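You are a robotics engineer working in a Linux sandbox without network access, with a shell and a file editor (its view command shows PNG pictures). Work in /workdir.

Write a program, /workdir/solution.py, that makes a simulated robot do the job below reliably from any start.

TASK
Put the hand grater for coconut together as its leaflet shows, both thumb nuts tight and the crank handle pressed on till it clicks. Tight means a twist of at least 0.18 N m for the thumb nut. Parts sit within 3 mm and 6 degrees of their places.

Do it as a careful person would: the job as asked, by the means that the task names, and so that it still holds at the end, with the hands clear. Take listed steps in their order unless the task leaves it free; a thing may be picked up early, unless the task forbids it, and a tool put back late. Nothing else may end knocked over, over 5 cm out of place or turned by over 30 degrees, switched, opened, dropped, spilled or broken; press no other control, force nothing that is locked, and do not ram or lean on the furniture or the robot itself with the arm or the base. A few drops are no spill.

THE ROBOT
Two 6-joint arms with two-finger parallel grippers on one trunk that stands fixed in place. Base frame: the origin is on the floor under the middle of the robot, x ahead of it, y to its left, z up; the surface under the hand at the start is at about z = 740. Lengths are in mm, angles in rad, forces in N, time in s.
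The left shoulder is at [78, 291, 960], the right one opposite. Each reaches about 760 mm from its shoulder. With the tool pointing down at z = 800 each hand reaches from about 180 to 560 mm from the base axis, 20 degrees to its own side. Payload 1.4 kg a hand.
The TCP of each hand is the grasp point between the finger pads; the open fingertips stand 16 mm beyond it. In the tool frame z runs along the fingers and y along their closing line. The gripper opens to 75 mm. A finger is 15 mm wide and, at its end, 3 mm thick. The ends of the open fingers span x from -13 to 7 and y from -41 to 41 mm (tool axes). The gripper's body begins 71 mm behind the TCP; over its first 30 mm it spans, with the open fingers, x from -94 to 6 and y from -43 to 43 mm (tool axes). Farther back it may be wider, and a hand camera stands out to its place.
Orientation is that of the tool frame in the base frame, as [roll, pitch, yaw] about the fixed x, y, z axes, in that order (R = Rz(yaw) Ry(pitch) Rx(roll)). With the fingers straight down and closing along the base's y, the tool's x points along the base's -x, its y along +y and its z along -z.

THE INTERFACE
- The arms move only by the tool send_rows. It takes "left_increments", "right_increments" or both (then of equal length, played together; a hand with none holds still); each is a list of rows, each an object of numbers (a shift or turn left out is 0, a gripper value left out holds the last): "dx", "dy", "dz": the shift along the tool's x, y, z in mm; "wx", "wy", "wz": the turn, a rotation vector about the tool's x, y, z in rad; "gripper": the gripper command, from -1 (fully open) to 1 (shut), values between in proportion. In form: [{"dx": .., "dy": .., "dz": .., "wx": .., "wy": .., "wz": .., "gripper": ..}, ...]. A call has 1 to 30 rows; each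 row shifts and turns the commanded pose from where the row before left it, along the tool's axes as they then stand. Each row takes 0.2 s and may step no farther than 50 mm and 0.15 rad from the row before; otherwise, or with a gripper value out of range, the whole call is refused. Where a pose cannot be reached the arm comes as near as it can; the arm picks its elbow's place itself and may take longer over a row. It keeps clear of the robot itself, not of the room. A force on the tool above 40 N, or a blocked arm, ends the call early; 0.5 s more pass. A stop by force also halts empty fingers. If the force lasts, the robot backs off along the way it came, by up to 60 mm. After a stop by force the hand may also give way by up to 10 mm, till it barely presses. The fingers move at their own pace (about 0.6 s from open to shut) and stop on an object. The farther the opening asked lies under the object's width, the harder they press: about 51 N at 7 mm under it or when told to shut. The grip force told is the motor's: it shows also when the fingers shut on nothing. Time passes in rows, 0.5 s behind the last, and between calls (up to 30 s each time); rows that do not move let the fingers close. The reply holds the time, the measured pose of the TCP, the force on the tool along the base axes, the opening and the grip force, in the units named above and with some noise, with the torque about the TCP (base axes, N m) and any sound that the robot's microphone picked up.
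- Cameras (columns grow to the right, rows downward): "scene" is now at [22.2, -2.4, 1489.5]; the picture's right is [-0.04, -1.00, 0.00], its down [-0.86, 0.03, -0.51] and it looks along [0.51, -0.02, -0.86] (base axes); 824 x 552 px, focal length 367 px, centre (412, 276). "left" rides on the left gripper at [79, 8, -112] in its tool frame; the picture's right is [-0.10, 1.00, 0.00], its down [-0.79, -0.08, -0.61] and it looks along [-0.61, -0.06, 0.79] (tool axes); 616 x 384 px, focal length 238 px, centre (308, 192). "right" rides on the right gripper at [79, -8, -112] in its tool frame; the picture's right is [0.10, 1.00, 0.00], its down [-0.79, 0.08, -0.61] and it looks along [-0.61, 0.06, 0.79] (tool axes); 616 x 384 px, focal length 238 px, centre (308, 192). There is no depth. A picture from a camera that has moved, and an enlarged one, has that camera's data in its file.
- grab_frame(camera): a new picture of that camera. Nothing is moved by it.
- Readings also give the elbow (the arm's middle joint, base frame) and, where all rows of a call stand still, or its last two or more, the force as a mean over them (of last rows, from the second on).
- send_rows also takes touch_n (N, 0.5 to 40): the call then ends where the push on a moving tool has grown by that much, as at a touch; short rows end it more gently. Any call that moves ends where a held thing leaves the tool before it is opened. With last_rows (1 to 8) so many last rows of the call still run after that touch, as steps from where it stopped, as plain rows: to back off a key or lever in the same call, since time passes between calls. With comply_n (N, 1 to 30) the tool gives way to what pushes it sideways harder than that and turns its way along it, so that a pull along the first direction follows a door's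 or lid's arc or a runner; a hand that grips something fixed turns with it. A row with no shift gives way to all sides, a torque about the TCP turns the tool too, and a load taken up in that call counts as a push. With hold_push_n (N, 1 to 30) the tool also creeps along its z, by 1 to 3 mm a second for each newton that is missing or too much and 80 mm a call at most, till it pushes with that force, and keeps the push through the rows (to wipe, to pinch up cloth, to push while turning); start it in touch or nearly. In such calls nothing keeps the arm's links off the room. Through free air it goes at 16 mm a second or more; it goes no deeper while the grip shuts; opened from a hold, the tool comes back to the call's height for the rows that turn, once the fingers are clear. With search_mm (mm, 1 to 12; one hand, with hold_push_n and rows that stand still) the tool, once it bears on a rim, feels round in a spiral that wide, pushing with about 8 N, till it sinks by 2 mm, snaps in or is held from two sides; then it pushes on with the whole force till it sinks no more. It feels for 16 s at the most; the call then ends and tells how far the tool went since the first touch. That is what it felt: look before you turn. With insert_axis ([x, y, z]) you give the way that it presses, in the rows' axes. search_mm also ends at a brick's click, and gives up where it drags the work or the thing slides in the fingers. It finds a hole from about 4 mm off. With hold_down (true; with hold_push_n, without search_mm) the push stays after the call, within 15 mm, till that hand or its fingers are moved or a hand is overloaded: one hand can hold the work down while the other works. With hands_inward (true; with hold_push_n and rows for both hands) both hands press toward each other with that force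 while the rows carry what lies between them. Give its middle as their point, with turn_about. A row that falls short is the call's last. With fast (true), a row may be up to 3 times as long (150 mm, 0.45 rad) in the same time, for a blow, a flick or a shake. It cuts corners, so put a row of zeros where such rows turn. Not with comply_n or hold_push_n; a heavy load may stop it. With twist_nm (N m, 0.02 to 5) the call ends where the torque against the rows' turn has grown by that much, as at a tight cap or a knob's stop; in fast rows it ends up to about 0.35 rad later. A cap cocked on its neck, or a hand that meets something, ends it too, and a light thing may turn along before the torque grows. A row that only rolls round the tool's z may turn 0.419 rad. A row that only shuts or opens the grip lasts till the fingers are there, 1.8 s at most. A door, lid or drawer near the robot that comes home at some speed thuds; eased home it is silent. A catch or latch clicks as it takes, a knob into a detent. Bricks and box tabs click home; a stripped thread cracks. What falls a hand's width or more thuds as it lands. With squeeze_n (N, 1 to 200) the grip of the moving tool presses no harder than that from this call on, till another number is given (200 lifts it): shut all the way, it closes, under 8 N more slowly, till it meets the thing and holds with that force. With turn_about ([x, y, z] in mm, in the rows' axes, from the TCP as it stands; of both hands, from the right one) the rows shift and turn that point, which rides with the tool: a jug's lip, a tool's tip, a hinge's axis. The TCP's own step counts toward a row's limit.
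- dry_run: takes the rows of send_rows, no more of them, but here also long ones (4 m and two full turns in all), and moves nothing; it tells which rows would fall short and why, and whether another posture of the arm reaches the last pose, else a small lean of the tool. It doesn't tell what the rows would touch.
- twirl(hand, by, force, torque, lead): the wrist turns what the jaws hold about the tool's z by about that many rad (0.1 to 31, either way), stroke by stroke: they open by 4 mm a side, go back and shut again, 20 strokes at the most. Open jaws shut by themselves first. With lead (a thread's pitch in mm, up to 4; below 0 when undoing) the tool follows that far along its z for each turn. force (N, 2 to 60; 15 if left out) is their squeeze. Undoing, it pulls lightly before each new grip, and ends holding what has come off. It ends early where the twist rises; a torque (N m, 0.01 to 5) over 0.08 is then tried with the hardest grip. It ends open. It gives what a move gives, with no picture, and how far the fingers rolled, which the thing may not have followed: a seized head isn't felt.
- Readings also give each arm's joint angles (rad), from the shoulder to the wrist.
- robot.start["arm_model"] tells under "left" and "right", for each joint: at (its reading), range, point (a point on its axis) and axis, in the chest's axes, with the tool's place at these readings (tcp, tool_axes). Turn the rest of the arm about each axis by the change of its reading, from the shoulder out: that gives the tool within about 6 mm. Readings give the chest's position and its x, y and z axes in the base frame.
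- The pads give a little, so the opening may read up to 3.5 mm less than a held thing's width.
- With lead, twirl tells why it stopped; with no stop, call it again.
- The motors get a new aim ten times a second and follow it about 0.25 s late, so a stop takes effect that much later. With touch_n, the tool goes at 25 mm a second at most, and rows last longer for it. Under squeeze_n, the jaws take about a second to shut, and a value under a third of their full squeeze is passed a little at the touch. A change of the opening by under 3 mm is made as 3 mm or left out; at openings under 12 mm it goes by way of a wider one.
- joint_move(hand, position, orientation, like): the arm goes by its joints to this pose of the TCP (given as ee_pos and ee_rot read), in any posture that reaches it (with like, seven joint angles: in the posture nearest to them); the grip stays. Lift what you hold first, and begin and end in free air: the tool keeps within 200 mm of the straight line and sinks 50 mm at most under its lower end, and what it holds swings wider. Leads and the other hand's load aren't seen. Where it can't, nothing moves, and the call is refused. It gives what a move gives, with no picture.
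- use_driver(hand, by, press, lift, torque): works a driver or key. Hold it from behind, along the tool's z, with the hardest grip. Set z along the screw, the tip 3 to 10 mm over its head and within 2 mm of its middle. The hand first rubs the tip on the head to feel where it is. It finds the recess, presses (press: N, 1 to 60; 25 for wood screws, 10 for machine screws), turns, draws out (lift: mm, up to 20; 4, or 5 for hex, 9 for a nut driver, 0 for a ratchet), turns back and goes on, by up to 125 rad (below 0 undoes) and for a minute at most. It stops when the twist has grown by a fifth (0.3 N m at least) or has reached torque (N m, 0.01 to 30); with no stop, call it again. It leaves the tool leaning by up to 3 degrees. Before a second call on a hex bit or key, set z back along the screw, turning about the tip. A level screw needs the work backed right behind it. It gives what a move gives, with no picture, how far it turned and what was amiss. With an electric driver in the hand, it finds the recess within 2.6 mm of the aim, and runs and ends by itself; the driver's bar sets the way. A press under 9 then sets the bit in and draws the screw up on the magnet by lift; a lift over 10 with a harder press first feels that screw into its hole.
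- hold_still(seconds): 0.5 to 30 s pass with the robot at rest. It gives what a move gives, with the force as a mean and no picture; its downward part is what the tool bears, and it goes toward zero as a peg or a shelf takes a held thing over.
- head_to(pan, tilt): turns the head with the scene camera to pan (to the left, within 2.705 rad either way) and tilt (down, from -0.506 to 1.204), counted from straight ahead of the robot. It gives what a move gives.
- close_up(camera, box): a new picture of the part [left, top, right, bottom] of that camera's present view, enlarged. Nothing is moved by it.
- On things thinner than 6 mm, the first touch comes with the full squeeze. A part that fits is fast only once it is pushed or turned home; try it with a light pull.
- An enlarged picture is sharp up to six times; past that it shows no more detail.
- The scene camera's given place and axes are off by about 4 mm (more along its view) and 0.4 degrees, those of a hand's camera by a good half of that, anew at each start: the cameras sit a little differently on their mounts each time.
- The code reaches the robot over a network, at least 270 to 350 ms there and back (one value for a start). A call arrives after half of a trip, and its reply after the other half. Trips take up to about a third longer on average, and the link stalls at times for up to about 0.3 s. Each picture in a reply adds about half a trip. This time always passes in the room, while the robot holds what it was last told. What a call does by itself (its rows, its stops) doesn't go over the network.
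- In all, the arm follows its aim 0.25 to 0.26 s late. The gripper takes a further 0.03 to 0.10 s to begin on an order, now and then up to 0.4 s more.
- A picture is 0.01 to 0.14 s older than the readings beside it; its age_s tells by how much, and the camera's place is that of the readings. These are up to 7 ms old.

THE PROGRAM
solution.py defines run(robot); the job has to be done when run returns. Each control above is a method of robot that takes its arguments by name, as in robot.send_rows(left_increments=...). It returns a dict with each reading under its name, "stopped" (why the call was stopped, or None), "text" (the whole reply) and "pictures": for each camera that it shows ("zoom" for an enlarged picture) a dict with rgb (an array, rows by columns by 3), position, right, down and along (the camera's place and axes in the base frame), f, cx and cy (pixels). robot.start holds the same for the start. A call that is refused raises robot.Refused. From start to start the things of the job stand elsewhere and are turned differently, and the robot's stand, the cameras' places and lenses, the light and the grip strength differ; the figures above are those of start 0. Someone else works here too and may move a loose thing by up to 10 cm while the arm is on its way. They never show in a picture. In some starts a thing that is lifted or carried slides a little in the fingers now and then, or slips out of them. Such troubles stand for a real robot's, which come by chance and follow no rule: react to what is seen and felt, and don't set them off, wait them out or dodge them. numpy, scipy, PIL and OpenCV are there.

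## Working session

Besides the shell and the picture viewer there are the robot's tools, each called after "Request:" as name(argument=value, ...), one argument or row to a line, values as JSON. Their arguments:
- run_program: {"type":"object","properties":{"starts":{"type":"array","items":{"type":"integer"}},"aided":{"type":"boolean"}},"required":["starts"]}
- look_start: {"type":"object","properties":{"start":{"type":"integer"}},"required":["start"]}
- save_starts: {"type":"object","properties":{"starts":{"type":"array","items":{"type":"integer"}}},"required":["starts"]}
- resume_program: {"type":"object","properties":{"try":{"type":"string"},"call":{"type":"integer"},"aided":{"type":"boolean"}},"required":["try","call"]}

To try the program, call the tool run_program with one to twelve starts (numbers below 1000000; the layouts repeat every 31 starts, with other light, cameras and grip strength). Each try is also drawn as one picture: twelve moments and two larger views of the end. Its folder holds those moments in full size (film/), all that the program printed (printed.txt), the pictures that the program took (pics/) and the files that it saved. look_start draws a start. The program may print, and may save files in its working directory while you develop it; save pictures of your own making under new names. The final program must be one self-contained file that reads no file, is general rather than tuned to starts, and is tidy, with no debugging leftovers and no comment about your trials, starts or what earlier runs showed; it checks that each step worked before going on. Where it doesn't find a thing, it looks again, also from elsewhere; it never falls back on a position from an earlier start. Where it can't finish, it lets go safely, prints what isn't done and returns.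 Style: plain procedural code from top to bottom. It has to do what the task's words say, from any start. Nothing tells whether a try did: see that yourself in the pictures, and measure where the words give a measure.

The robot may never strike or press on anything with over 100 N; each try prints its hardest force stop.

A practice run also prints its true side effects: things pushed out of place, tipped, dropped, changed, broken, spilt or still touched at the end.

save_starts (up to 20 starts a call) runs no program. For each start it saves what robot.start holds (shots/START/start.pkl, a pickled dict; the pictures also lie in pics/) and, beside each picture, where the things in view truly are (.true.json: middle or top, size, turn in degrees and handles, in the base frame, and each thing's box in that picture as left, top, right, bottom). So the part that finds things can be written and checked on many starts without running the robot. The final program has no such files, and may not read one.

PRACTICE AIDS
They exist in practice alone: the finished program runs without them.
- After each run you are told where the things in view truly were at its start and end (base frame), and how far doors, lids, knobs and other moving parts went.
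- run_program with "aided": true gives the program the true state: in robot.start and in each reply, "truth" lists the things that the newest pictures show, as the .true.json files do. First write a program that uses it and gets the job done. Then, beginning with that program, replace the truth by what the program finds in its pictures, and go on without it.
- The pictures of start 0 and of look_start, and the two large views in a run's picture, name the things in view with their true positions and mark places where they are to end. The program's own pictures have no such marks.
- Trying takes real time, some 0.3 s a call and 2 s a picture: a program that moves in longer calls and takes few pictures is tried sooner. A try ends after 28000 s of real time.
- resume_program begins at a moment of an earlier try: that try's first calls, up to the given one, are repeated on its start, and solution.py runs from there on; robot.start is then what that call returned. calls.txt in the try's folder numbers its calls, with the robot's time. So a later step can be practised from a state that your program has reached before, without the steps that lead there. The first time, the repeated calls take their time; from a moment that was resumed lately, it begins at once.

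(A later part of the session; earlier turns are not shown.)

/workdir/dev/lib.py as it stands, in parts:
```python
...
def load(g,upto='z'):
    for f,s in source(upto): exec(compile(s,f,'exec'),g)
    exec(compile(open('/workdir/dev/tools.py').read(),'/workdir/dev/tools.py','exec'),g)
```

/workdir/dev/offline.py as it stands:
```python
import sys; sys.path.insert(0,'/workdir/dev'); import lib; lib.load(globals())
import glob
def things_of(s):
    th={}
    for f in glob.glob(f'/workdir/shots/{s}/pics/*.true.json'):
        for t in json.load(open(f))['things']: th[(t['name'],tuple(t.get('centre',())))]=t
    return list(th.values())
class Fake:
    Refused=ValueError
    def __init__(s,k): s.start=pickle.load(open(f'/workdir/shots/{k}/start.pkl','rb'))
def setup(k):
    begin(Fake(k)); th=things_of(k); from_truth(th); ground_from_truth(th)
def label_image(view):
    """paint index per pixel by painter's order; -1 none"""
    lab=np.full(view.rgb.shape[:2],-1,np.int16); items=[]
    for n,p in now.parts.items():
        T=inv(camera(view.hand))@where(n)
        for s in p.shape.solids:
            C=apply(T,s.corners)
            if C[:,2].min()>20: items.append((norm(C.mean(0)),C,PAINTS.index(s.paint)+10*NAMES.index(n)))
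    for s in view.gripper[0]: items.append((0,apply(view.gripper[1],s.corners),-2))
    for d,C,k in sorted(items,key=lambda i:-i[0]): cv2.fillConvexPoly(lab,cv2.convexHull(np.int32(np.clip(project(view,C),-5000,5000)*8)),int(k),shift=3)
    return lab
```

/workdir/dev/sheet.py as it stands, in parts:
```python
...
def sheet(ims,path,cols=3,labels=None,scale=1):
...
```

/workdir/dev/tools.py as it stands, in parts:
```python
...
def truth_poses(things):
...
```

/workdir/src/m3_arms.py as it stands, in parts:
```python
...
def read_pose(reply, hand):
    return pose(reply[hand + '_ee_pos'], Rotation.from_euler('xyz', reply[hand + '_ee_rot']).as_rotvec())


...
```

Request:
run_program(
  starts=[0,2,3,4,5,7,8,10,12,13,16,18],
  aided=true,
)

```text
start 0: the program ran to its end; ended at 75 s after 74 calls; force stops 0; side effects: none; picture: runs/031_start0/film.png
truly, at the start (base frame, mm): grater frame middle [530.0, -22.0, 812.0], turned 92.0 degrees; catch pan middle [368.0, 225.0, 758.0], turned -90.0 degrees; bearing block middle [275.0, 215.0, 762.0], turned -5.0 degrees; bearing block middle [325.0, 140.0, 762.0], turned 84.0 degrees; pinned roller middle [394.0, 20.0, 763.0], turned -180.0 degrees; feed hopper middle [523.0, 172.0, 765.0], turned -88.0 degrees; wooden pusher middle [318.0, -29.0, 781.0], turned 83.0 degrees; crank handle middle [378.0, -194.0, 753.0], turned 6.0 degrees; thumb nut middle [497.0, -184.0, 754.0], turned -178.0 degrees; thumb nut middle [604.0, -231.0, 754.0], turned -161.0 degrees; flour box middle [363.0, -460.0, 760.0], turned 0.0 degrees; coconut milk brick middle [343.0, -370.0, 758.0], turned 2.0 degrees; brown carton left bottom flap middle [343.0, -615.0, 749.0], turned to 0.0 degrees (shut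 90.0, open 0.0); pandan paste box middle [438.0, -365.0, 757.0], turned -87.0 degrees; brown carton front bottom flap middle [339.0, -650.0, 742.0], turned to 0.0 degrees (shut 90.0, open 0.0); brown carton left wall middle [433.0, -615.0, 749.0], turned to 2.0 degrees (shut 90.0, open 0.0)
truly, at the end (base frame, mm): grater frame middle [530.0, -22.0, 812.0], turned 92.0 degrees; catch pan middle [368.0, 225.0, 758.0], turned -90.0 degrees; bearing block middle [275.0, 215.0, 762.0], turned -5.0 degrees; bearing block middle [325.0, 140.0, 762.0], turned 84.0 degrees; pinned roller middle [394.0, 20.0, 763.0], turned -180.0 degrees; feed hopper middle [523.0, 172.0, 765.0], turned -88.0 degrees; wooden pusher middle [318.0, -29.0, 781.0], turned 83.0 degrees; crank handle middle [378.0, -194.0, 753.0], turned 6.0 degrees; thumb nut middle [497.0, -184.0, 754.0], turned -178.0 degrees; thumb nut middle [604.0, -231.0, 754.0], turned -161.0 degrees; shipping label middle [553.0, -360.0, 815.0], turned -90.0 degrees; pandan paste box middle [438.0, -365.0, 757.0], turned -87.0 degrees; coconut milk brick middle [343.0, -370.0, 758.0], turned 2.0 degrees; label feeder middle [579.0, -360.0, 777.0], turned -90.0 degrees; flour box middle [363.0, -460.0, 760.0], turned 0.0 degrees; grater leaflet middle [755.0, -37.0, 873.0], turned -87.0 degrees
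truly, parts that move: brown carton left bottom flap turns from 90 (shut) to 0 (open) degrees: 0 at the start, 0 to 0 on the way, 0 at the end; brown carton front bottom flap turns from 90 (shut) to 0 (open) degrees: 0 at the start, 0 to 0 on the way, 0 at the end; brown carton left wall turns from 90 (shut) to 0 (open) degrees: 2 at the start, 2 to 2 on the way, 2 at the end

start 2: the program ran to its end; ended at 77 s after 74 calls; force stops 0; side effects: none; picture: runs/031_start2/film.png
truly, at the start (base frame, mm): grater frame middle [545.0, 36.0, 812.0], turned 175.0 degrees; catch pan middle [365.0, 284.0, 758.0], turned -172.0 degrees; bearing block middle [422.0, 175.0, 762.0], turned 88.0 degrees; bearing block middle [312.0, 58.0, 762.0], turned 11.0 degrees; pinned roller middle [388.0, 56.0, 763.0], turned 180.0 degrees; feed hopper middle [563.0, 222.0, 765.0], turned -98.0 degrees; wooden pusher middle [465.0, -124.0, 781.0], turned 35.0 degrees; crank handle middle [340.0, -106.0, 753.0], turned 11.0 degrees; thumb nut middle [314.0, -34.0, 754.0], turned -9.0 degrees; thumb nut middle [442.0, -204.0, 754.0], turned -147.0 degrees; coconut milk brick middle [343.0, -320.0, 758.0], turned 2.0 degrees; pandan paste box middle [438.0, -315.0, 757.0], turned -87.0 degrees; shipping label middle [553.0, -310.0, 815.0], turned -90.0 degrees; flour box middle [363.0, -410.0, 760.0], turned 0.0 degrees; label feeder middle [579.0, -310.0, 777.0], turned -90.0 degrees
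truly, at the end (base frame, mm): grater frame middle [545.0, 36.0, 812.0], turned 175.0 degrees; catch pan middle [365.0, 284.0, 758.0], turned -172.0 degrees; bearing block middle [422.0, 175.0, 762.0], turned 88.0 degrees; bearing block middle [312.0, 58.0, 762.0], turned 11.0 degrees; pinned roller middle [388.0, 56.0, 763.0], turned 180.0 degrees; feed hopper middle [563.0, 222.0, 765.0], turned -98.0 degrees; wooden pusher middle [465.0, -124.0, 781.0], turned 35.0 degrees; crank handle middle [340.0, -106.0, 753.0], turned 11.0 degrees; thumb nut middle [314.0, -34.0, 754.0], turned -9.0 degrees; thumb nut middle [442.0, -204.0, 754.0], turned -147.0 degrees; shipping label middle [553.0, -310.0, 815.0], turned -90.0 degrees; pandan paste box middle [438.0, -315.0, 757.0], turned -87.0 degrees; coconut milk brick middle [343.0, -320.0, 758.0], turned 2.0 degrees; label feeder middle [579.0, -310.0, 777.0], turned -90.0 degrees; flour box middle [363.0, -410.0, 760.0], turned 0.0 degrees
truly, parts that move: brown carton left bottom flap turns from 90 (shut) to 0 (open) degrees: 0 at the start, 0 to 0 on the way, 0 at the end; brown carton front bottom flap turns from 90 (shut) to 0 (open) degrees: 0 at the start, 0 to 0 on the way, 0 at the end; brown carton left wall turns from 90 (shut) to 0 (open) degrees: 2 at the start, 2 to 2 on the way, 2 at the end

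start 3: the program ran to its end; ended at 84 s after 74 calls; force stops 0; side effects: none; picture: runs/031_start3/film.png
truly, at the start (base frame, mm): grater frame middle [599.0, -131.0, 812.0], turned 79.0 degrees; catch pan middle [415.0, 130.0, 758.0], turned 93.0 degrees; bearing block middle [345.0, -2.0, 762.0], turned -52.0 degrees; bearing block middle [471.0, -221.0, 762.0], turned 177.0 degrees; pinned roller middle [423.0, -70.0, 763.0], turned 176.0 degrees; feed hopper middle [582.0, 74.0, 765.0], turned -95.0 degrees; wooden pusher middle [402.0, -371.0, 781.0], turned 171.0 degrees; crank handle middle [391.0, -274.0, 753.0], turned 0.0 degrees; thumb nut middle [364.0, -202.0, 754.0], turned -143.0 degrees; thumb nut middle [587.0, -362.0, 754.0], turned 88.0 degrees; coconut milk brick middle [393.0, -470.0, 758.0], turned 2.0 degrees; pandan paste box middle [488.0, -465.0, 757.0], turned -87.0 degrees; flour box middle [413.0, -560.0, 760.0], turned 0.0 degrees; shipping label middle [603.0, -460.0, 815.0], turned -90.0 degrees
truly, at the end (base frame, mm): grater frame middle [599.0, -131.0, 812.0], turned 79.0 degrees; catch pan middle [415.0, 130.0, 758.0], turned 93.0 degrees; bearing block middle [345.0, -2.0, 762.0], turned -52.0 degrees; bearing block middle [471.0, -221.0, 762.0], turned 177.0 degrees; pinned roller middle [423.0, -70.0, 763.0], turned 176.0 degrees; feed hopper middle [582.0, 74.0, 765.0], turned -95.0 degrees; wooden pusher middle [402.0, -371.0, 781.0], turned 171.0 degrees; crank handle middle [391.0, -274.0, 753.0], turned 0.0 degrees; thumb nut middle [364.0, -202.0, 754.0], turned -143.0 degrees; thumb nut middle [587.0, -362.0, 754.0], turned 88.0 degrees; coconut milk brick middle [393.0, -470.0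, 758.0], turned 2.0 degrees; pandan paste box middle [488.0, -465.0, 757.0], turned -87.0 degrees; shipping label middle [603.0, -460.0, 815.0], turned -90.0 degrees; label feeder middle [629.0, -460.0, 777.0], turned -90.0 degrees; flour box middle [413.0, -560.0, 760.0], turned 0.0 degrees
truly, parts that move: brown carton left bottom flap turns from 90 (shut) to 0 (open) degrees: 0 at the start, 0 to 0 on the way, 0 at the end; brown carton front bottom flap turns from 90 (shut) to 0 (open) degrees: 0 at the start, 0 to 0 on the way, 0 at the end

start 4: the program ran to its end; ended at 81 s after 74 calls; force stops 0; side effects: none; picture: runs/031_start4/film.png
truly, at the start (base frame, mm): grater frame middle [551.0, -235.0, 812.0], turned -90.0 degrees; catch pan middle [345.0, -13.0, 758.0], turned 84.0 degrees; bearing block middle [302.0, -106.0, 762.0], turned 96.0 degrees; bearing block middle [350.0, -297.0, 762.0], turned -176.0 degrees; pinned roller middle [415.0, -227.0, 763.0], turned -176.0 degrees; feed hopper middle [538.0, -32.0, 765.0], turned -172.0 degrees; wooden pusher middle [463.0, -446.0, 781.0], turned -94.0 degrees; crank handle middle [366.0, -415.0, 753.0], turned -1.0 degrees; thumb nut middle [325.0, -168.0, 754.0], turned 88.0 degrees; thumb nut middle [334.0, -519.0, 754.0], turned 137.0 degrees; coconut milk brick middle [343.0, -620.0, 758.0], turned 2.0 degrees; pandan paste box middle [438.0, -615.0, 757.0], turned -87.0 degrees; shipping label middle [553.0, -610.0, 815.0], turned -90.0 degrees; flour box middle [363.0, -710.0, 760.0], turned 0.0 degrees
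truly, at the end (base frame, mm): grater frame middle [551.0, -235.0, 812.0], turned -90.0 degrees; catch pan middle [345.0, -13.0, 758.0], turned 84.0 degrees; bearing block middle [302.0, -106.0, 762.0], turned 96.0 degrees; bearing block middle [350.0, -297.0, 762.0], turned -176.0 degrees; pinned roller middle [415.0, -227.0, 763.0], turned -176.0 degrees; feed hopper middle [538.0, -32.0, 765.0], turned -172.0 degrees; wooden pusher middle [463.0, -446.0, 781.0], turned -94.0 degrees; crank handle middle [366.0, -415.0, 753.0], turned -1.0 degrees; thumb nut middle [325.0, -168.0, 754.0], turned 88.0 degrees; thumb nut middle [334.0, -519.0, 754.0], turned 137.0 degrees; grater leaflet middle [758.0, -333.0, 873.0], turned -92.0 degrees

start 5: the program ran to its end; ended at 80 s after 74 calls; force stops 0; side effects: none; picture: runs/031_start5/film.png
truly, at the start (base frame, mm): grater frame middle [534.0, -2.0, 812.0], turned -98.0 degrees; catch pan middle [352.0, 279.0, 758.0], turned -90.0 degrees; bearing block middle [294.0, 158.0, 762.0], turned 2.0 degrees; bearing block middle [297.0, 78.0, 762.0], turned -101.0 degrees; pinned roller middle [394.0, 70.0, 763.0], turned 180.0 degrees; feed hopper middle [569.0, 247.0, 765.0], turned -89.0 degrees; wooden pusher middle [610.0, -165.0, 781.0], turned -84.0 degrees; crank handle middle [415.0, -208.0, 753.0], turned -20.0 degrees; thumb nut middle [462.0, 175.0, 754.0], turned -105.0 degrees; thumb nut middle [360.0, -103.0, 754.0], turned 7.0 degrees; coconut milk brick middle [343.0, -320.0, 758.0], turned 2.0 degrees; pandan paste box middle [438.0, -315.0, 757.0], turned -87.0 degrees; shipping label middle [553.0, -310.0, 815.0], turned -90.0 degrees; flour box middle [363.0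, -410.0, 760.0], turned 0.0 degrees
truly, at the end (base frame, mm): grater frame middle [534.0, -2.0, 812.0], turned -98.0 degrees; catch pan middle [352.0, 279.0, 758.0], turned -90.0 degrees; bearing block middle [294.0, 158.0, 762.0], turned 2.0 degrees; bearing block middle [297.0, 78.0, 762.0], turned -101.0 degrees; pinned roller middle [394.0, 70.0, 763.0], turned 180.0 degrees; feed hopper middle [569.0, 247.0, 765.0], turned -89.0 degrees; wooden pusher middle [610.0, -165.0, 781.0], turned -84.0 degrees; crank handle middle [415.0, -208.0, 753.0], turned -20.0 degrees; thumb nut middle [462.0, 175.0, 754.0], turned -105.0 degrees; thumb nut middle [360.0, -103.0, 754.0], turned 7.0 degrees; shipping label middle [553.0, -310.0, 815.0], turned -90.0 degrees; pandan paste box middle [438.0, -315.0, 757.0], turned -87.0 degrees; coconut milk brick middle [343.0, -320.0, 758.0], turned 2.0 degrees; label feeder middle [579.0, -310.0, 777.0], turned -90.0 degrees; flour box middle [363.0, -410.0, 760.0], turned 0.0 degrees; grater leaflet middle [763.0, 38.0, 873.0], turned -88.0 degrees
truly, parts that move: brown carton left bottom flap turns from 90 (shut) to 0 (open) degrees: 0 at the start, 0 to 0 on the way, 0 at the end; brown carton front bottom flap turns from 90 (shut) to 0 (open) degrees: 0 at the start, 0 to 0 on the way, 0 at the end; brown carton left wall turns from 90 (shut) to 0 (open) degrees: 2 at the start, 2 to 2 on the way, 2 at the end

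start 7: the program ran to its end; ended at 79 s after 74 calls; force stops 0; side effects: none; picture: runs/031_start7/film.png
truly, at the start (base frame, mm): grater frame middle [627.0, 98.0, 812.0], turned -39.0 degrees; catch pan middle [264.0, 152.0, 758.0], turned -40.0 degrees; bearing block middle [355.0, 106.0, 762.0], turned -23.0 degrees; bearing block middle [319.0, 30.0, 762.0], turned -33.0 degrees; pinned roller middle [480.0, 22.0, 763.0], turned -141.0 degrees; feed hopper middle [456.0, 229.0, 765.0], turned -45.0 degrees; wooden pusher middle [672.0, -107.0, 781.0], turned -146.0 degrees; crank handle middle [594.0, -167.0, 753.0], turned 42.0 degrees; thumb nut middle [408.0, -4.0, 754.0], turned 132.0 degrees; thumb nut middle [482.0, -121.0, 754.0], turned 41.0 degrees
truly, at the end (base frame, mm): grater frame middle [627.0, 98.0, 812.0], turned -39.0 degrees; catch pan middle [264.0, 152.0, 758.0], turned -40.0 degrees; bearing block middle [355.0, 106.0, 762.0], turned -23.0 degrees; bearing block middle [319.0, 30.0, 762.0], turned -33.0 degrees; pinned roller middle [480.0, 22.0, 763.0], turned -141.0 degrees; feed hopper middle [456.0, 229.0, 765.0], turned -45.0 degrees; wooden pusher middle [672.0, -107.0, 781.0], turned -146.0 degrees; crank handle middle [594.0, -167.0, 753.0], turned 42.0 degrees; thumb nut middle [408.0, -4.0, 754.0], turned 132.0 degrees; thumb nut middle [482.0, -121.0, 754.0], turned 41.0 degrees; coconut milk brick middle [681.0, -267.0, 758.0], turned 47.0 degrees; door lever middle [467.0, 766.0, 1021.0], turned to -0.0 degrees (shut 0.0, open 40.0); pandan paste box middle [745.0, -196.0, 757.0], turned -42.0 degrees; flour box middle [759.0, -316.0, 760.0], turned 45.0 degrees
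truly, parts that move: door lever turns from 0 (shut) to 40 (open) degrees: -0 at the start, -0 to -0 on the way, -0 at the end; light switch rocker turns from -7 (shut) to 7 (open) degrees: 7 at the start, 7 to 7 on the way, 7 at the end

start 8: the program ran to its end; ended at 78 s after 74 calls; force stops 0; side effects: none; picture: runs/031_start8/film.png
truly, at the start (base frame, mm): grater frame middle [573.0, 10.0, 812.0], turned -90.0 degrees; catch pan middle [409.0, 219.0, 758.0], turned 80.0 degrees; bearing block middle [341.0, 117.0, 762.0], turned 17.0 degrees; bearing block middle [370.0, 52.0, 762.0], turned 56.0 degrees; pinned roller middle [444.0, 20.0, 763.0], turned -180.0 degrees; feed hopper middle [593.0, 218.0, 765.0], turned 89.0 degrees; wooden pusher middle [505.0, -148.0, 781.0], turned -80.0 degrees; crank handle middle [385.0, -171.0, 753.0], turned 0.0 degrees; thumb nut middle [353.0, -98.0, 754.0], turned 0.0 degrees; thumb nut middle [472.0, -268.0, 754.0], turned 99.0 degrees; coconut milk brick middle [393.0, -370.0, 758.0], turned 2.0 degrees; pandan paste box middle [488.0, -365.0, 757.0], turned -87.0 degrees; flour box middle [413.0, -460.0, 760.0], turned 0.0 degrees; shipping label middle [603.0, -360.0, 815.0], turned -90.0 degrees
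truly, at the end (base frame, mm): grater frame middle [573.0, 10.0, 812.0], turned -90.0 degrees; catch pan middle [409.0, 219.0, 758.0], turned 80.0 degrees; bearing block middle [341.0, 117.0, 762.0], turned 17.0 degrees; bearing block middle [370.0, 52.0, 762.0], turned 56.0 degrees; pinned roller middle [444.0, 20.0, 763.0], turned -180.0 degrees; feed hopper middle [593.0, 218.0, 765.0], turned 89.0 degrees; wooden pusher middle [505.0, -148.0, 781.0], turned -80.0 degrees; crank handle middle [385.0, -171.0, 753.0], turned 0.0 degrees; thumb nut middle [353.0, -98.0, 754.0], turned 0.0 degrees; thumb nut middle [472.0, -268.0, 754.0], turned 99.0 degrees; coconut milk brick middle [393.0, -370.0, 758.0], turned 2.0 degrees; pandan paste box middle [488.0, -365.0, 757.0], turned -87.0 degrees; shipping label middle [603.0, -360.0, 815.0], turned -90.0 degrees; label feeder middle [629.0, -360.0, 777.0], turned -90.0 degrees; flour box middle [413.0, -460.0, 760.0], turned 0.0 degrees
truly, parts that move: brown carton left bottom flap turns from 90 (shut) to 0 (open) degrees: 0 at the start, 0 to 0 on the way, 0 at the end; brown carton front bottom flap turns from 90 (shut) to 0 (open) degrees: 0 at the start, 0 to 0 on the way, 0 at the end; brown carton left wall turns from 90 (shut) to 0 (open) degrees: 2 at the start, 2 to 2 on the way, 2 at the end

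start 10: the program ran to its end; ended at 81 s after 74 calls; force stops 0; side effects: none; picture: runs/031_start10/film.png
truly, at the start (base frame, mm): grater frame middle [480.0, 383.0, 812.0], turned -48.0 degrees; catch pan middle [177.0, 438.0, 758.0], turned -36.0 degrees; bearing block middle [210.0, 308.0, 762.0], turned -63.0 degrees; bearing block middle [315.0, 164.0, 762.0], turned 134.0 degrees; pinned roller middle [345.0, 305.0, 763.0], turned -141.0 degrees; feed hopper middle [344.0, 526.0, 765.0], turned -140.0 degrees; wooden pusher middle [523.0, 196.0, 781.0], turned -42.0 degrees; crank handle middle [410.0, 125.0, 753.0], turned 22.0 degrees; thumb nut middle [489.0, 74.0, 754.0], turned -6.0 degrees; thumb nut middle [560.0, 77.0, 754.0], turned 131.0 degrees; grater leaflet middle [623.0, 544.0, 873.0], turned -45.0 degrees
truly, at the end (base frame, mm): grater frame middle [480.0, 383.0, 812.0], turned -48.0 degrees; catch pan middle [177.0, 438.0, 758.0], turned -36.0 degrees; bearing block middle [210.0, 308.0, 762.0], turned -63.0 degrees; bearing block middle [315.0, 164.0, 762.0], turned 134.0 degrees; pinned roller middle [345.0, 305.0, 763.0], turned -141.0 degrees; feed hopper middle [344.0, 526.0, 765.0], turned -140.0 degrees; wooden pusher middle [523.0, 196.0, 781.0], turned -42.0 degrees; crank handle middle [410.0, 125.0, 753.0], turned 22.0 degrees; thumb nut middle [489.0, 74.0, 754.0], turned -6.0 degrees; thumb nut middle [560.0, 77.0, 754.0], turned 131.0 degrees; coconut milk brick middle [575.0, -19.0, 758.0], turned 47.0 degrees; flour box middle [653.0, -69.0, 760.0], turned 45.0 degrees; pandan paste box middle [639.0, 52.0, 757.0], turned -42.0 degrees; brown carton left bottom flap middle [748.0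, -192.0, 749.0], turned to 0.0 degrees (shut 90.0, open 0.0); brown carton front bottom flap middle [770.0, -220.0, 742.0], turned to 0.0 degrees (shut 90.0, open 0.0)
truly, parts that move: brown carton left bottom flap turns from 90 (shut) to 0 (open) degrees: 0 at the start, 0 to 0 on the way, 0 at the end; brown carton front bottom flap turns from 90 (shut) to 0 (open) degrees: 0 at the start, 0 to 0 on the way, 0 at the end

start 12: the program ran to its end; ended at 81 s after 74 calls; force stops 0; side effects: none; picture: runs/031_start12/film.png
truly, at the start (base frame, mm): grater frame middle [573.0, 410.0, 812.0], turned -90.0 degrees; catch pan middle [399.0, 627.0, 758.0], turned -90.0 degrees; bearing block middle [356.0, 414.0, 762.0], turned -144.0 degrees; bearing block middle [337.0, 301.0, 762.0], turned -93.0 degrees; pinned roller middle [429.0, 447.0, 763.0], turned 180.0 degrees; feed hopper middle [575.0, 621.0, 765.0], turned -92.0 degrees; wooden pusher middle [504.0, 143.0, 781.0], turned -153.0 degrees; crank handle middle [393.0, 217.0, 753.0], turned -8.0 degrees; thumb nut middle [631.0, 238.0, 754.0], turned -72.0 degrees; thumb nut middle [474.0, 259.0, 754.0], turned -92.0 degrees; brown carton front bottom flap middle [389.0, -250.0, 742.0], turned to 0.0 degrees (shut 90.0, open 0.0); brown carton left bottom flap middle [393.0, -215.0, 749.0], turned to 0.0 degrees (shut 90.0, open 0.0); brown carton back bottom flap middle [389.0, -420.0, 752.0], turned to 0.0 degrees (shut 90.0, open 0.0); brown carton left wall middle [483.0, -215.0, 749.0], turned to 2.0 degrees (shut 90.0, open 0.0); brown carton back wall middle [483.0, -420.0, 752.0], turned to 178.0 degrees (shut 90.0, open 0.0); brown carton front top flap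 middle [577.0, -250.0, 742.0], turned to 0.0 degrees (shut 90.0, open 0.0)
truly, at the end (base frame, mm): grater frame middle [573.0, 410.0, 812.0], turned -90.0 degrees; catch pan middle [399.0, 627.0, 758.0], turned -90.0 degrees; bearing block middle [356.0, 414.0, 762.0], turned -144.0 degrees; bearing block middle [337.0, 301.0, 762.0], turned -93.0 degrees; pinned roller middle [429.0, 447.0, 763.0], turned 180.0 degrees; feed hopper middle [575.0, 621.0, 765.0], turned -92.0 degrees; wooden pusher middle [504.0, 143.0, 781.0], turned -153.0 degrees; crank handle middle [393.0, 217.0, 753.0], turned -8.0 degrees; thumb nut middle [631.0, 238.0, 754.0], turned -72.0 degrees; thumb nut middle [474.0, 259.0, 754.0], turned -92.0 degrees; brown carton left bottom flap middle [393.0, -215.0, 749.0], turned to 0.0 degrees (shut 90.0, open 0.0); brown carton left wall middle [483.0, -215.0, 749.0], turned to 2.0 degrees (shut 90.0, open 0.0); flour box middle [413.0, -60.0, 760.0], turned 0.0 degrees; brown carton front bottom flap middle [389.0, -250.0, 742.0], turned to 0.0 degrees (shut 90.0, open 0.0); brown carton middle [483.0, -250.0, 742.0], turned -90.0 degrees; brown carton left top flap middle [573.0, -215.0, 749.0], turned to 0.0 degrees (shut 90.0, open 0.0)
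truly, parts that move: brown carton front bottom flap turns from 90 (shut) to 0 (open) degrees: 0 at the start, 0 to 0 on the way, 0 at the end; brown carton left bottom flap turns from 90 (shut) to 0 (open) degrees: 0 at the start, 0 to 0 on the way, 0 at the end; brown carton back bottom flap turns from 90 (shut) to 0 (open) degrees: 0 at the start, 0 to 0 on the way, 0 at the end; brown carton left wall turns from 90 (shut) to 0 (open) degrees: 2 at the start, 2 to 2 on the way, 2 at the end; brown carton back wall turns from 90 (shut) to 0 (open) degrees: 178 at the start, 178 to 178 on the way, 178 at the end; brown carton front top flap turns from 90 (shut) to 0 (open) degrees: 0 at the start, 0 to 0 on the way, 0 at the end; brown carton back top flap turns from 90 (shut) to 0 (open) degrees: 0 at the start, 0 to 0 on the way, 0 at the end; brown carton right top flap turns from 90 (shut) to 0 (open) degrees: -0 at the start, -0 to -0 on the way, -0 at the end

start 13: the program ran to its end; ended at 76 s after 73 calls; force stops 0; side effects: none; picture: runs/031_start13/film.png
truly, at the start (base frame, mm): grater frame middle [546.0, -24.0, 812.0], turned -91.0 degrees; catch pan middle [385.0, 171.0, 758.0], turned -83.0 degrees; bearing block middle [300.0, 67.0, 762.0], turned 49.0 degrees; bearing block middle [303.0, -12.0, 762.0], turned -36.0 degrees; pinned roller middle [411.0, -50.0, 763.0], turned 176.0 degrees; feed hopper middle [544.0, 173.0, 765.0], turned -90.0 degrees; wooden pusher middle [535.0, -252.0, 781.0], turned 167.0 degrees; crank handle middle [335.0, -229.0, 753.0], turned 20.0 degrees; thumb nut middle [546.0, -170.0, 754.0], turned 0.0 degrees; thumb nut middle [446.0, -311.0, 754.0], turned -73.0 degrees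; flour box middle [363.0, -510.0, 760.0], turned 0.0 degrees; coconut milk brick middle [343.0, -420.0, 758.0], turned 2.0 degrees; brown carton left bottom flap middle [343.0, -665.0, 749.0], turned to 0.0 degrees (shut 90.0, open 0.0); pandan paste box middle [438.0, -415.0, 757.0], turned -87.0 degrees; brown carton front bottom flap middle [339.0, -700.0, 742.0], turned to 0.0 degrees (shut 90.0, open 0.0); brown carton left wall middle [433.0, -665.0, 749.0], turned to 2.0 degrees (shut 90.0, open 0.0)
truly, at the end (base frame, mm): grater frame middle [546.0, -24.0, 812.0], turned -91.0 degrees; catch pan middle [385.0, 171.0, 758.0], turned -83.0 degrees; bearing block middle [300.0, 67.0, 762.0], turned 49.0 degrees; bearing block middle [303.0, -12.0, 762.0], turned -36.0 degrees; pinned roller middle [411.0, -50.0, 763.0], turned 176.0 degrees; feed hopper middle [544.0, 173.0, 765.0], turned -90.0 degrees; wooden pusher middle [535.0, -252.0, 781.0], turned 167.0 degrees; crank handle middle [335.0, -229.0, 753.0], turned 20.0 degrees; thumb nut middle [546.0, -170.0, 754.0], turned 0.0 degrees; thumb nut middle [446.0, -311.0, 754.0], turned -73.0 degrees; shipping label middle [553.0, -410.0, 815.0], turned -90.0 degrees; pandan paste box middle [438.0, -415.0, 757.0], turned -87.0 degrees; coconut milk brick middle [343.0, -420.0, 758.0], turned 2.0 degrees; label feeder middle [579.0, -410.0, 777.0], turned -90.0 degrees; grater leaflet middle [754.0, -15.0, 873.0], turned -88.0 degrees; flour box middle [363.0, -510.0, 760.0], turned 0.0 degrees
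truly, parts that move: brown carton left bottom flap turns from 90 (shut) to 0 (open) degrees: 0 at the start, 0 to 0 on the way, 0 at the end; brown carton front bottom flap turns from 90 (shut) to 0 (open) degrees: 0 at the start, 0 to 0 on the way, 0 at the end; brown carton left wall turns from 90 (shut) to 0 (open) degrees: 2 at the start, 2 to 2 on the way, 2 at the end

start 16: the program ran to its end; ended at 82 s after 74 calls; force stops 0; side effects: none; picture: runs/031_start16/film.png
truly, at the start (base frame, mm): grater frame middle [501.0, 196.0, 812.0], turned -89.0 degrees; catch pan middle [320.0, 432.0, 758.0], turned -97.0 degrees; bearing block middle [269.0, 333.0, 762.0], turned -54.0 degrees; bearing block middle [253.0, 210.0, 762.0], turned -52.0 degrees; pinned roller middle [356.0, 244.0, 763.0], turned 169.0 degrees; feed hopper middle [513.0, 396.0, 765.0], turned -89.0 degrees; wooden pusher middle [315.0, -60.0, 781.0], turned -92.0 degrees; crank handle middle [280.0, 53.0, 753.0], turned -40.0 degrees; thumb nut middle [409.0, 3.0, 754.0], turned 145.0 degrees; thumb nut middle [541.0, -4.0, 754.0], turned -174.0 degrees; brown carton left bottom flap middle [293.0, -415.0, 749.0], turned to 0.0 degrees (shut 90.0, open 0.0); brown carton left wall middle [383.0, -415.0, 749.0], turned to 2.0 degrees (shut 90.0, open 0.0); brown carton front bottom flap middle [289.0, -450.0, 742.0], turned to 0.0 degrees (shut 90.0, open 0.0); flour box middle [313.0, -260.0, 760.0], turned 0.0 degrees; brown carton middle [383.0, -450.0, 742.0], turned -90.0 degrees; brown carton left top flap middle [473.0, -415.0, 749.0], turned to 0.0 degrees (shut 90.0, open 0.0)
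truly, at the end (base frame, mm): grater frame middle [501.0, 196.0, 812.0], turned -89.0 degrees; catch pan middle [320.0, 432.0, 758.0], turned -97.0 degrees; bearing block middle [269.0, 333.0, 762.0], turned -54.0 degrees; bearing block middle [253.0, 210.0, 762.0], turned -52.0 degrees; pinned roller middle [356.0, 244.0, 763.0], turned 169.0 degrees; feed hopper middle [513.0, 396.0, 765.0], turned -89.0 degrees; wooden pusher middle [315.0, -60.0, 781.0], turned -92.0 degrees; crank handle middle [280.0, 53.0, 753.0], turned -40.0 degrees; thumb nut middle [409.0, 3.0, 754.0], turned 145.0 degrees; thumb nut middle [541.0, -4.0, 754.0], turned -174.0 degrees; shipping label middle [503.0, -160.0, 815.0], turned -90.0 degrees; pandan paste box middle [388.0, -165.0, 757.0], turned -87.0 degrees; label feeder middle [529.0, -160.0, 777.0], turned -90.0 degrees; coconut milk brick middle [293.0, -170.0, 758.0], turned 2.0 degrees; flour box middle [313.0, -260.0, 760.0], turned 0.0 degrees; brown carton left wall middle [383.0, -415.0, 749.0], turned to 2.0 degrees (shut 90.0, open 0.0)
truly, parts that move: brown carton left bottom flap turns from 90 (shut) to 0 (open) degrees: 0 at the start, 0 to 0 on the way, 0 at the end; brown carton left wall turns from 90 (shut) to 0 (open) degrees: 2 at the start, 2 to 2 on the way, 2 at the end; brown carton front bottom flap turns from 90 (shut) to 0 (open) degrees: 0 at the start, 0 to 0 on the way, 0 at the end; brown carton left top flap turns from 90 (shut) to 0 (open) degrees: 0 at the start, 0 to 0 on the way, 0 at the end; brown carton back bottom flap turns from 90 (shut) to 0 (open) degrees: 0 at the start, 0 to 0 on the way, 0 at the end; brown carton front top flap turns from 90 (shut) to 0 (open) degrees: 0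 at the start, 0 to 0 on the way, 0 at the end

start 18: the program ran to its end; ended at 80 s after 74 calls; force stops 0; side effects: none; picture: runs/031_start18/film.png
truly, at the start (base frame, mm): grater frame middle [523.0, 260.0, 812.0], turned -90.0 degrees; catch pan middle [383.0, 463.0, 758.0], turned -8.0 degrees; bearing block middle [304.0, 317.0, 762.0], turned -26.0 degrees; bearing block middle [294.0, 208.0, 762.0], turned 4.0 degrees; pinned roller middle [375.0, 261.0, 763.0], turned -176.0 degrees; feed hopper middle [566.0, 445.0, 765.0], turned 0.0 degrees; wooden pusher middle [516.0, 17.0, 781.0], turned -81.0 degrees; crank handle middle [314.0, 94.0, 753.0], turned 0.0 degrees; thumb nut middle [419.0, 104.0, 754.0], turned -135.0 degrees; thumb nut middle [354.0, -28.0, 754.0], turned -119.0 degrees; coconut milk brick middle [343.0, -120.0, 758.0], turned 2.0 degrees; pandan paste box middle [438.0, -115.0, 757.0], turned -87.0 degrees; flour box middle [363.0, -210.0, 760.0], turned 0.0 degrees; shipping label middle [553.0, -110.0, 815.0], turned -90.0 degrees; label feeder middle [579.0, -110.0, 777.0], turned -90.0 degrees; brown carton left bottom flap middle [343.0, -365.0, 749.0], turned to 0.0 degrees (shut 90.0, open 0.0)
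truly, at the end (base frame, mm): grater frame middle [523.0, 260.0, 812.0], turned -90.0 degrees; catch pan middle [383.0, 463.0, 758.0], turned -8.0 degrees; bearing block middle [304.0, 317.0, 762.0], turned -26.0 degrees; bearing block middle [294.0, 208.0, 762.0], turned 4.0 degrees; pinned roller middle [375.0, 261.0, 763.0], turned -176.0 degrees; feed hopper middle [566.0, 445.0, 765.0], turned 0.0 degrees; wooden pusher middle [516.0, 17.0, 781.0], turned -81.0 degrees; crank handle middle [314.0, 94.0, 753.0], turned 0.0 degrees; thumb nut middle [419.0, 104.0, 754.0], turned -135.0 degrees; thumb nut middle [354.0, -28.0, 754.0], turned -119.0 degrees; shipping label middle [553.0, -110.0, 815.0], turned -90.0 degrees; flour box middle [363.0, -210.0, 760.0], turned 0.0 degrees; pandan paste box middle [438.0, -115.0, 757.0], turned -87.0 degrees; coconut milk brick middle [343.0, -120.0, 758.0], turned 2.0 degrees; label feeder middle [579.0, -110.0, 777.0], turned -90.0 degrees; brown carton left wall middle [433.0, -365.0, 749.0], turned to 2.0 degrees (shut 90.0, open 0.0)
truly, parts that move: brown carton left bottom flap turns from 90 (shut) to 0 (open) degrees: 0 at the start, 0 to 0 on the way, 0 at the end; brown carton front bottom flap turns from 90 (shut) to 0 (open) degrees: 0 at the start, 0 to 0 on the way, 0 at the end; brown carton back bottom flap turns from 90 (shut) to 0 (open) degrees: 0 at the start, 0 to 0 on the way, 0 at the end; brown carton back wall turns from 90 (shut) to 0 (open) degrees: 178 at the start, 178 to 178 on the way, 178 at the end; brown carton left wall turns from 90 (shut) to 0 (open) degrees: 2 at the start, 2 to 2 on the way, 2 at the end; brown carton left top flap turns from 90 (shut) to 0 (open) degrees: 0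 at the start, 0 to 0 on the way, 0 at the end; brown carton front top flap turns from 90 (shut) to 0 (open) degrees: 0 at the start, 0 to 0 on the way, 0 at the end
```

```bash
cd /workdir
cat > dev/sv.py <<'E'
"""offline survey data: SV(k) -> robot replaying run 031"""
exec(open('/workdir/dev/offline.py').read())
STARTS=[0,2,3,4,5,7,8,10,12,13,16,18]
def dec(p): return {**p,'rgb':cv2.imdecode(p['rgb'],1)[...,::-1].copy()}
class SV:
    Refused=ValueError
    def __init__(s,k):
        s.start,s.data=pickle.load(open(f'/workdir/runs/031_start{k}/survey.pkl','rb')); s.n=0
        s.things=list({(t['name'],tuple(t.get('centre',()))):t for th in [s.start['truth']]+[e['reply'].get('truth') or [] for e in s.data] for t in th}.values())
        s.true=truth_poses(s.things)
    def go(s,hand,i):
        s.e=next(e for e in s.data if e['hand']==hand and e['view']==i); r=s.e['reply']
        now.reply,now.read=r,{h:read_pose(r,h) for h in HANDS}; s.mosaic=None
    def grab_frame(s,camera): s.n+=1; return {**s.e['reply'],'pictures':{camera:dec(s.e['wide'])}}
    def close_up(s,camera,box):
        s.n+=1
        if s.mosaic is None: t=[dec(p)['rgb'] for p in s.e['tiles']]; s.mosaic=np.vstack([np.hstack(t[:2]),np.hstack(t[2:])])
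        w=s.e['wide']; k=616/(box[2]-box[0]); rgb=cv2.resize(s.mosaic[2*box[1]:2*box[3],2*box[0]:2*box[2]],(616,round((box[3]-box[1])*k)),interpolation=cv2.INTER_CUBIC if k>2 else cv2.INTER_AREA)
        return {**s.e['reply'],'pictures':{'zoom':dict(rgb=rgb,f=w['f']*k,cx=(w['cx']-box[0])*k,cy=(w['cy']-box[1])*k)}}
E
cat > tmp/s2.py <<'E'
exec(open('/workdir/dev/sv.py').read())
r=SV(int(sys.argv[1])); print(r.data[0]['wide']['f'],[(p['f'],p['cx'],p['cy'],dec(p)['rgb'].shape) for p in r.data[0]['tiles']])
E=sorted(r.data,key=lambda e:(e['hand'],e['view']))
ims=[cv2.resize(dec(e['wide'])['rgb'],None,fx=.8,fy=.8,interpolation=cv2.INTER_AREA) for e in E]
sheet(ims,'/workdir/tmp/a.png',3,[e['hand'][0]+str(e['view']) for e in E])
E
python tmp/s2.py 7
```

```text
238.5 [(477.0, 616.0, 384.0, (384, 616, 3)), (477.0, 0.0, 384.0, (384, 616, 3)), (477.0, 616.0, 0.0, (384, 616, 3)), (477.0, 0.0, 0.0, (384, 616, 3))]
```

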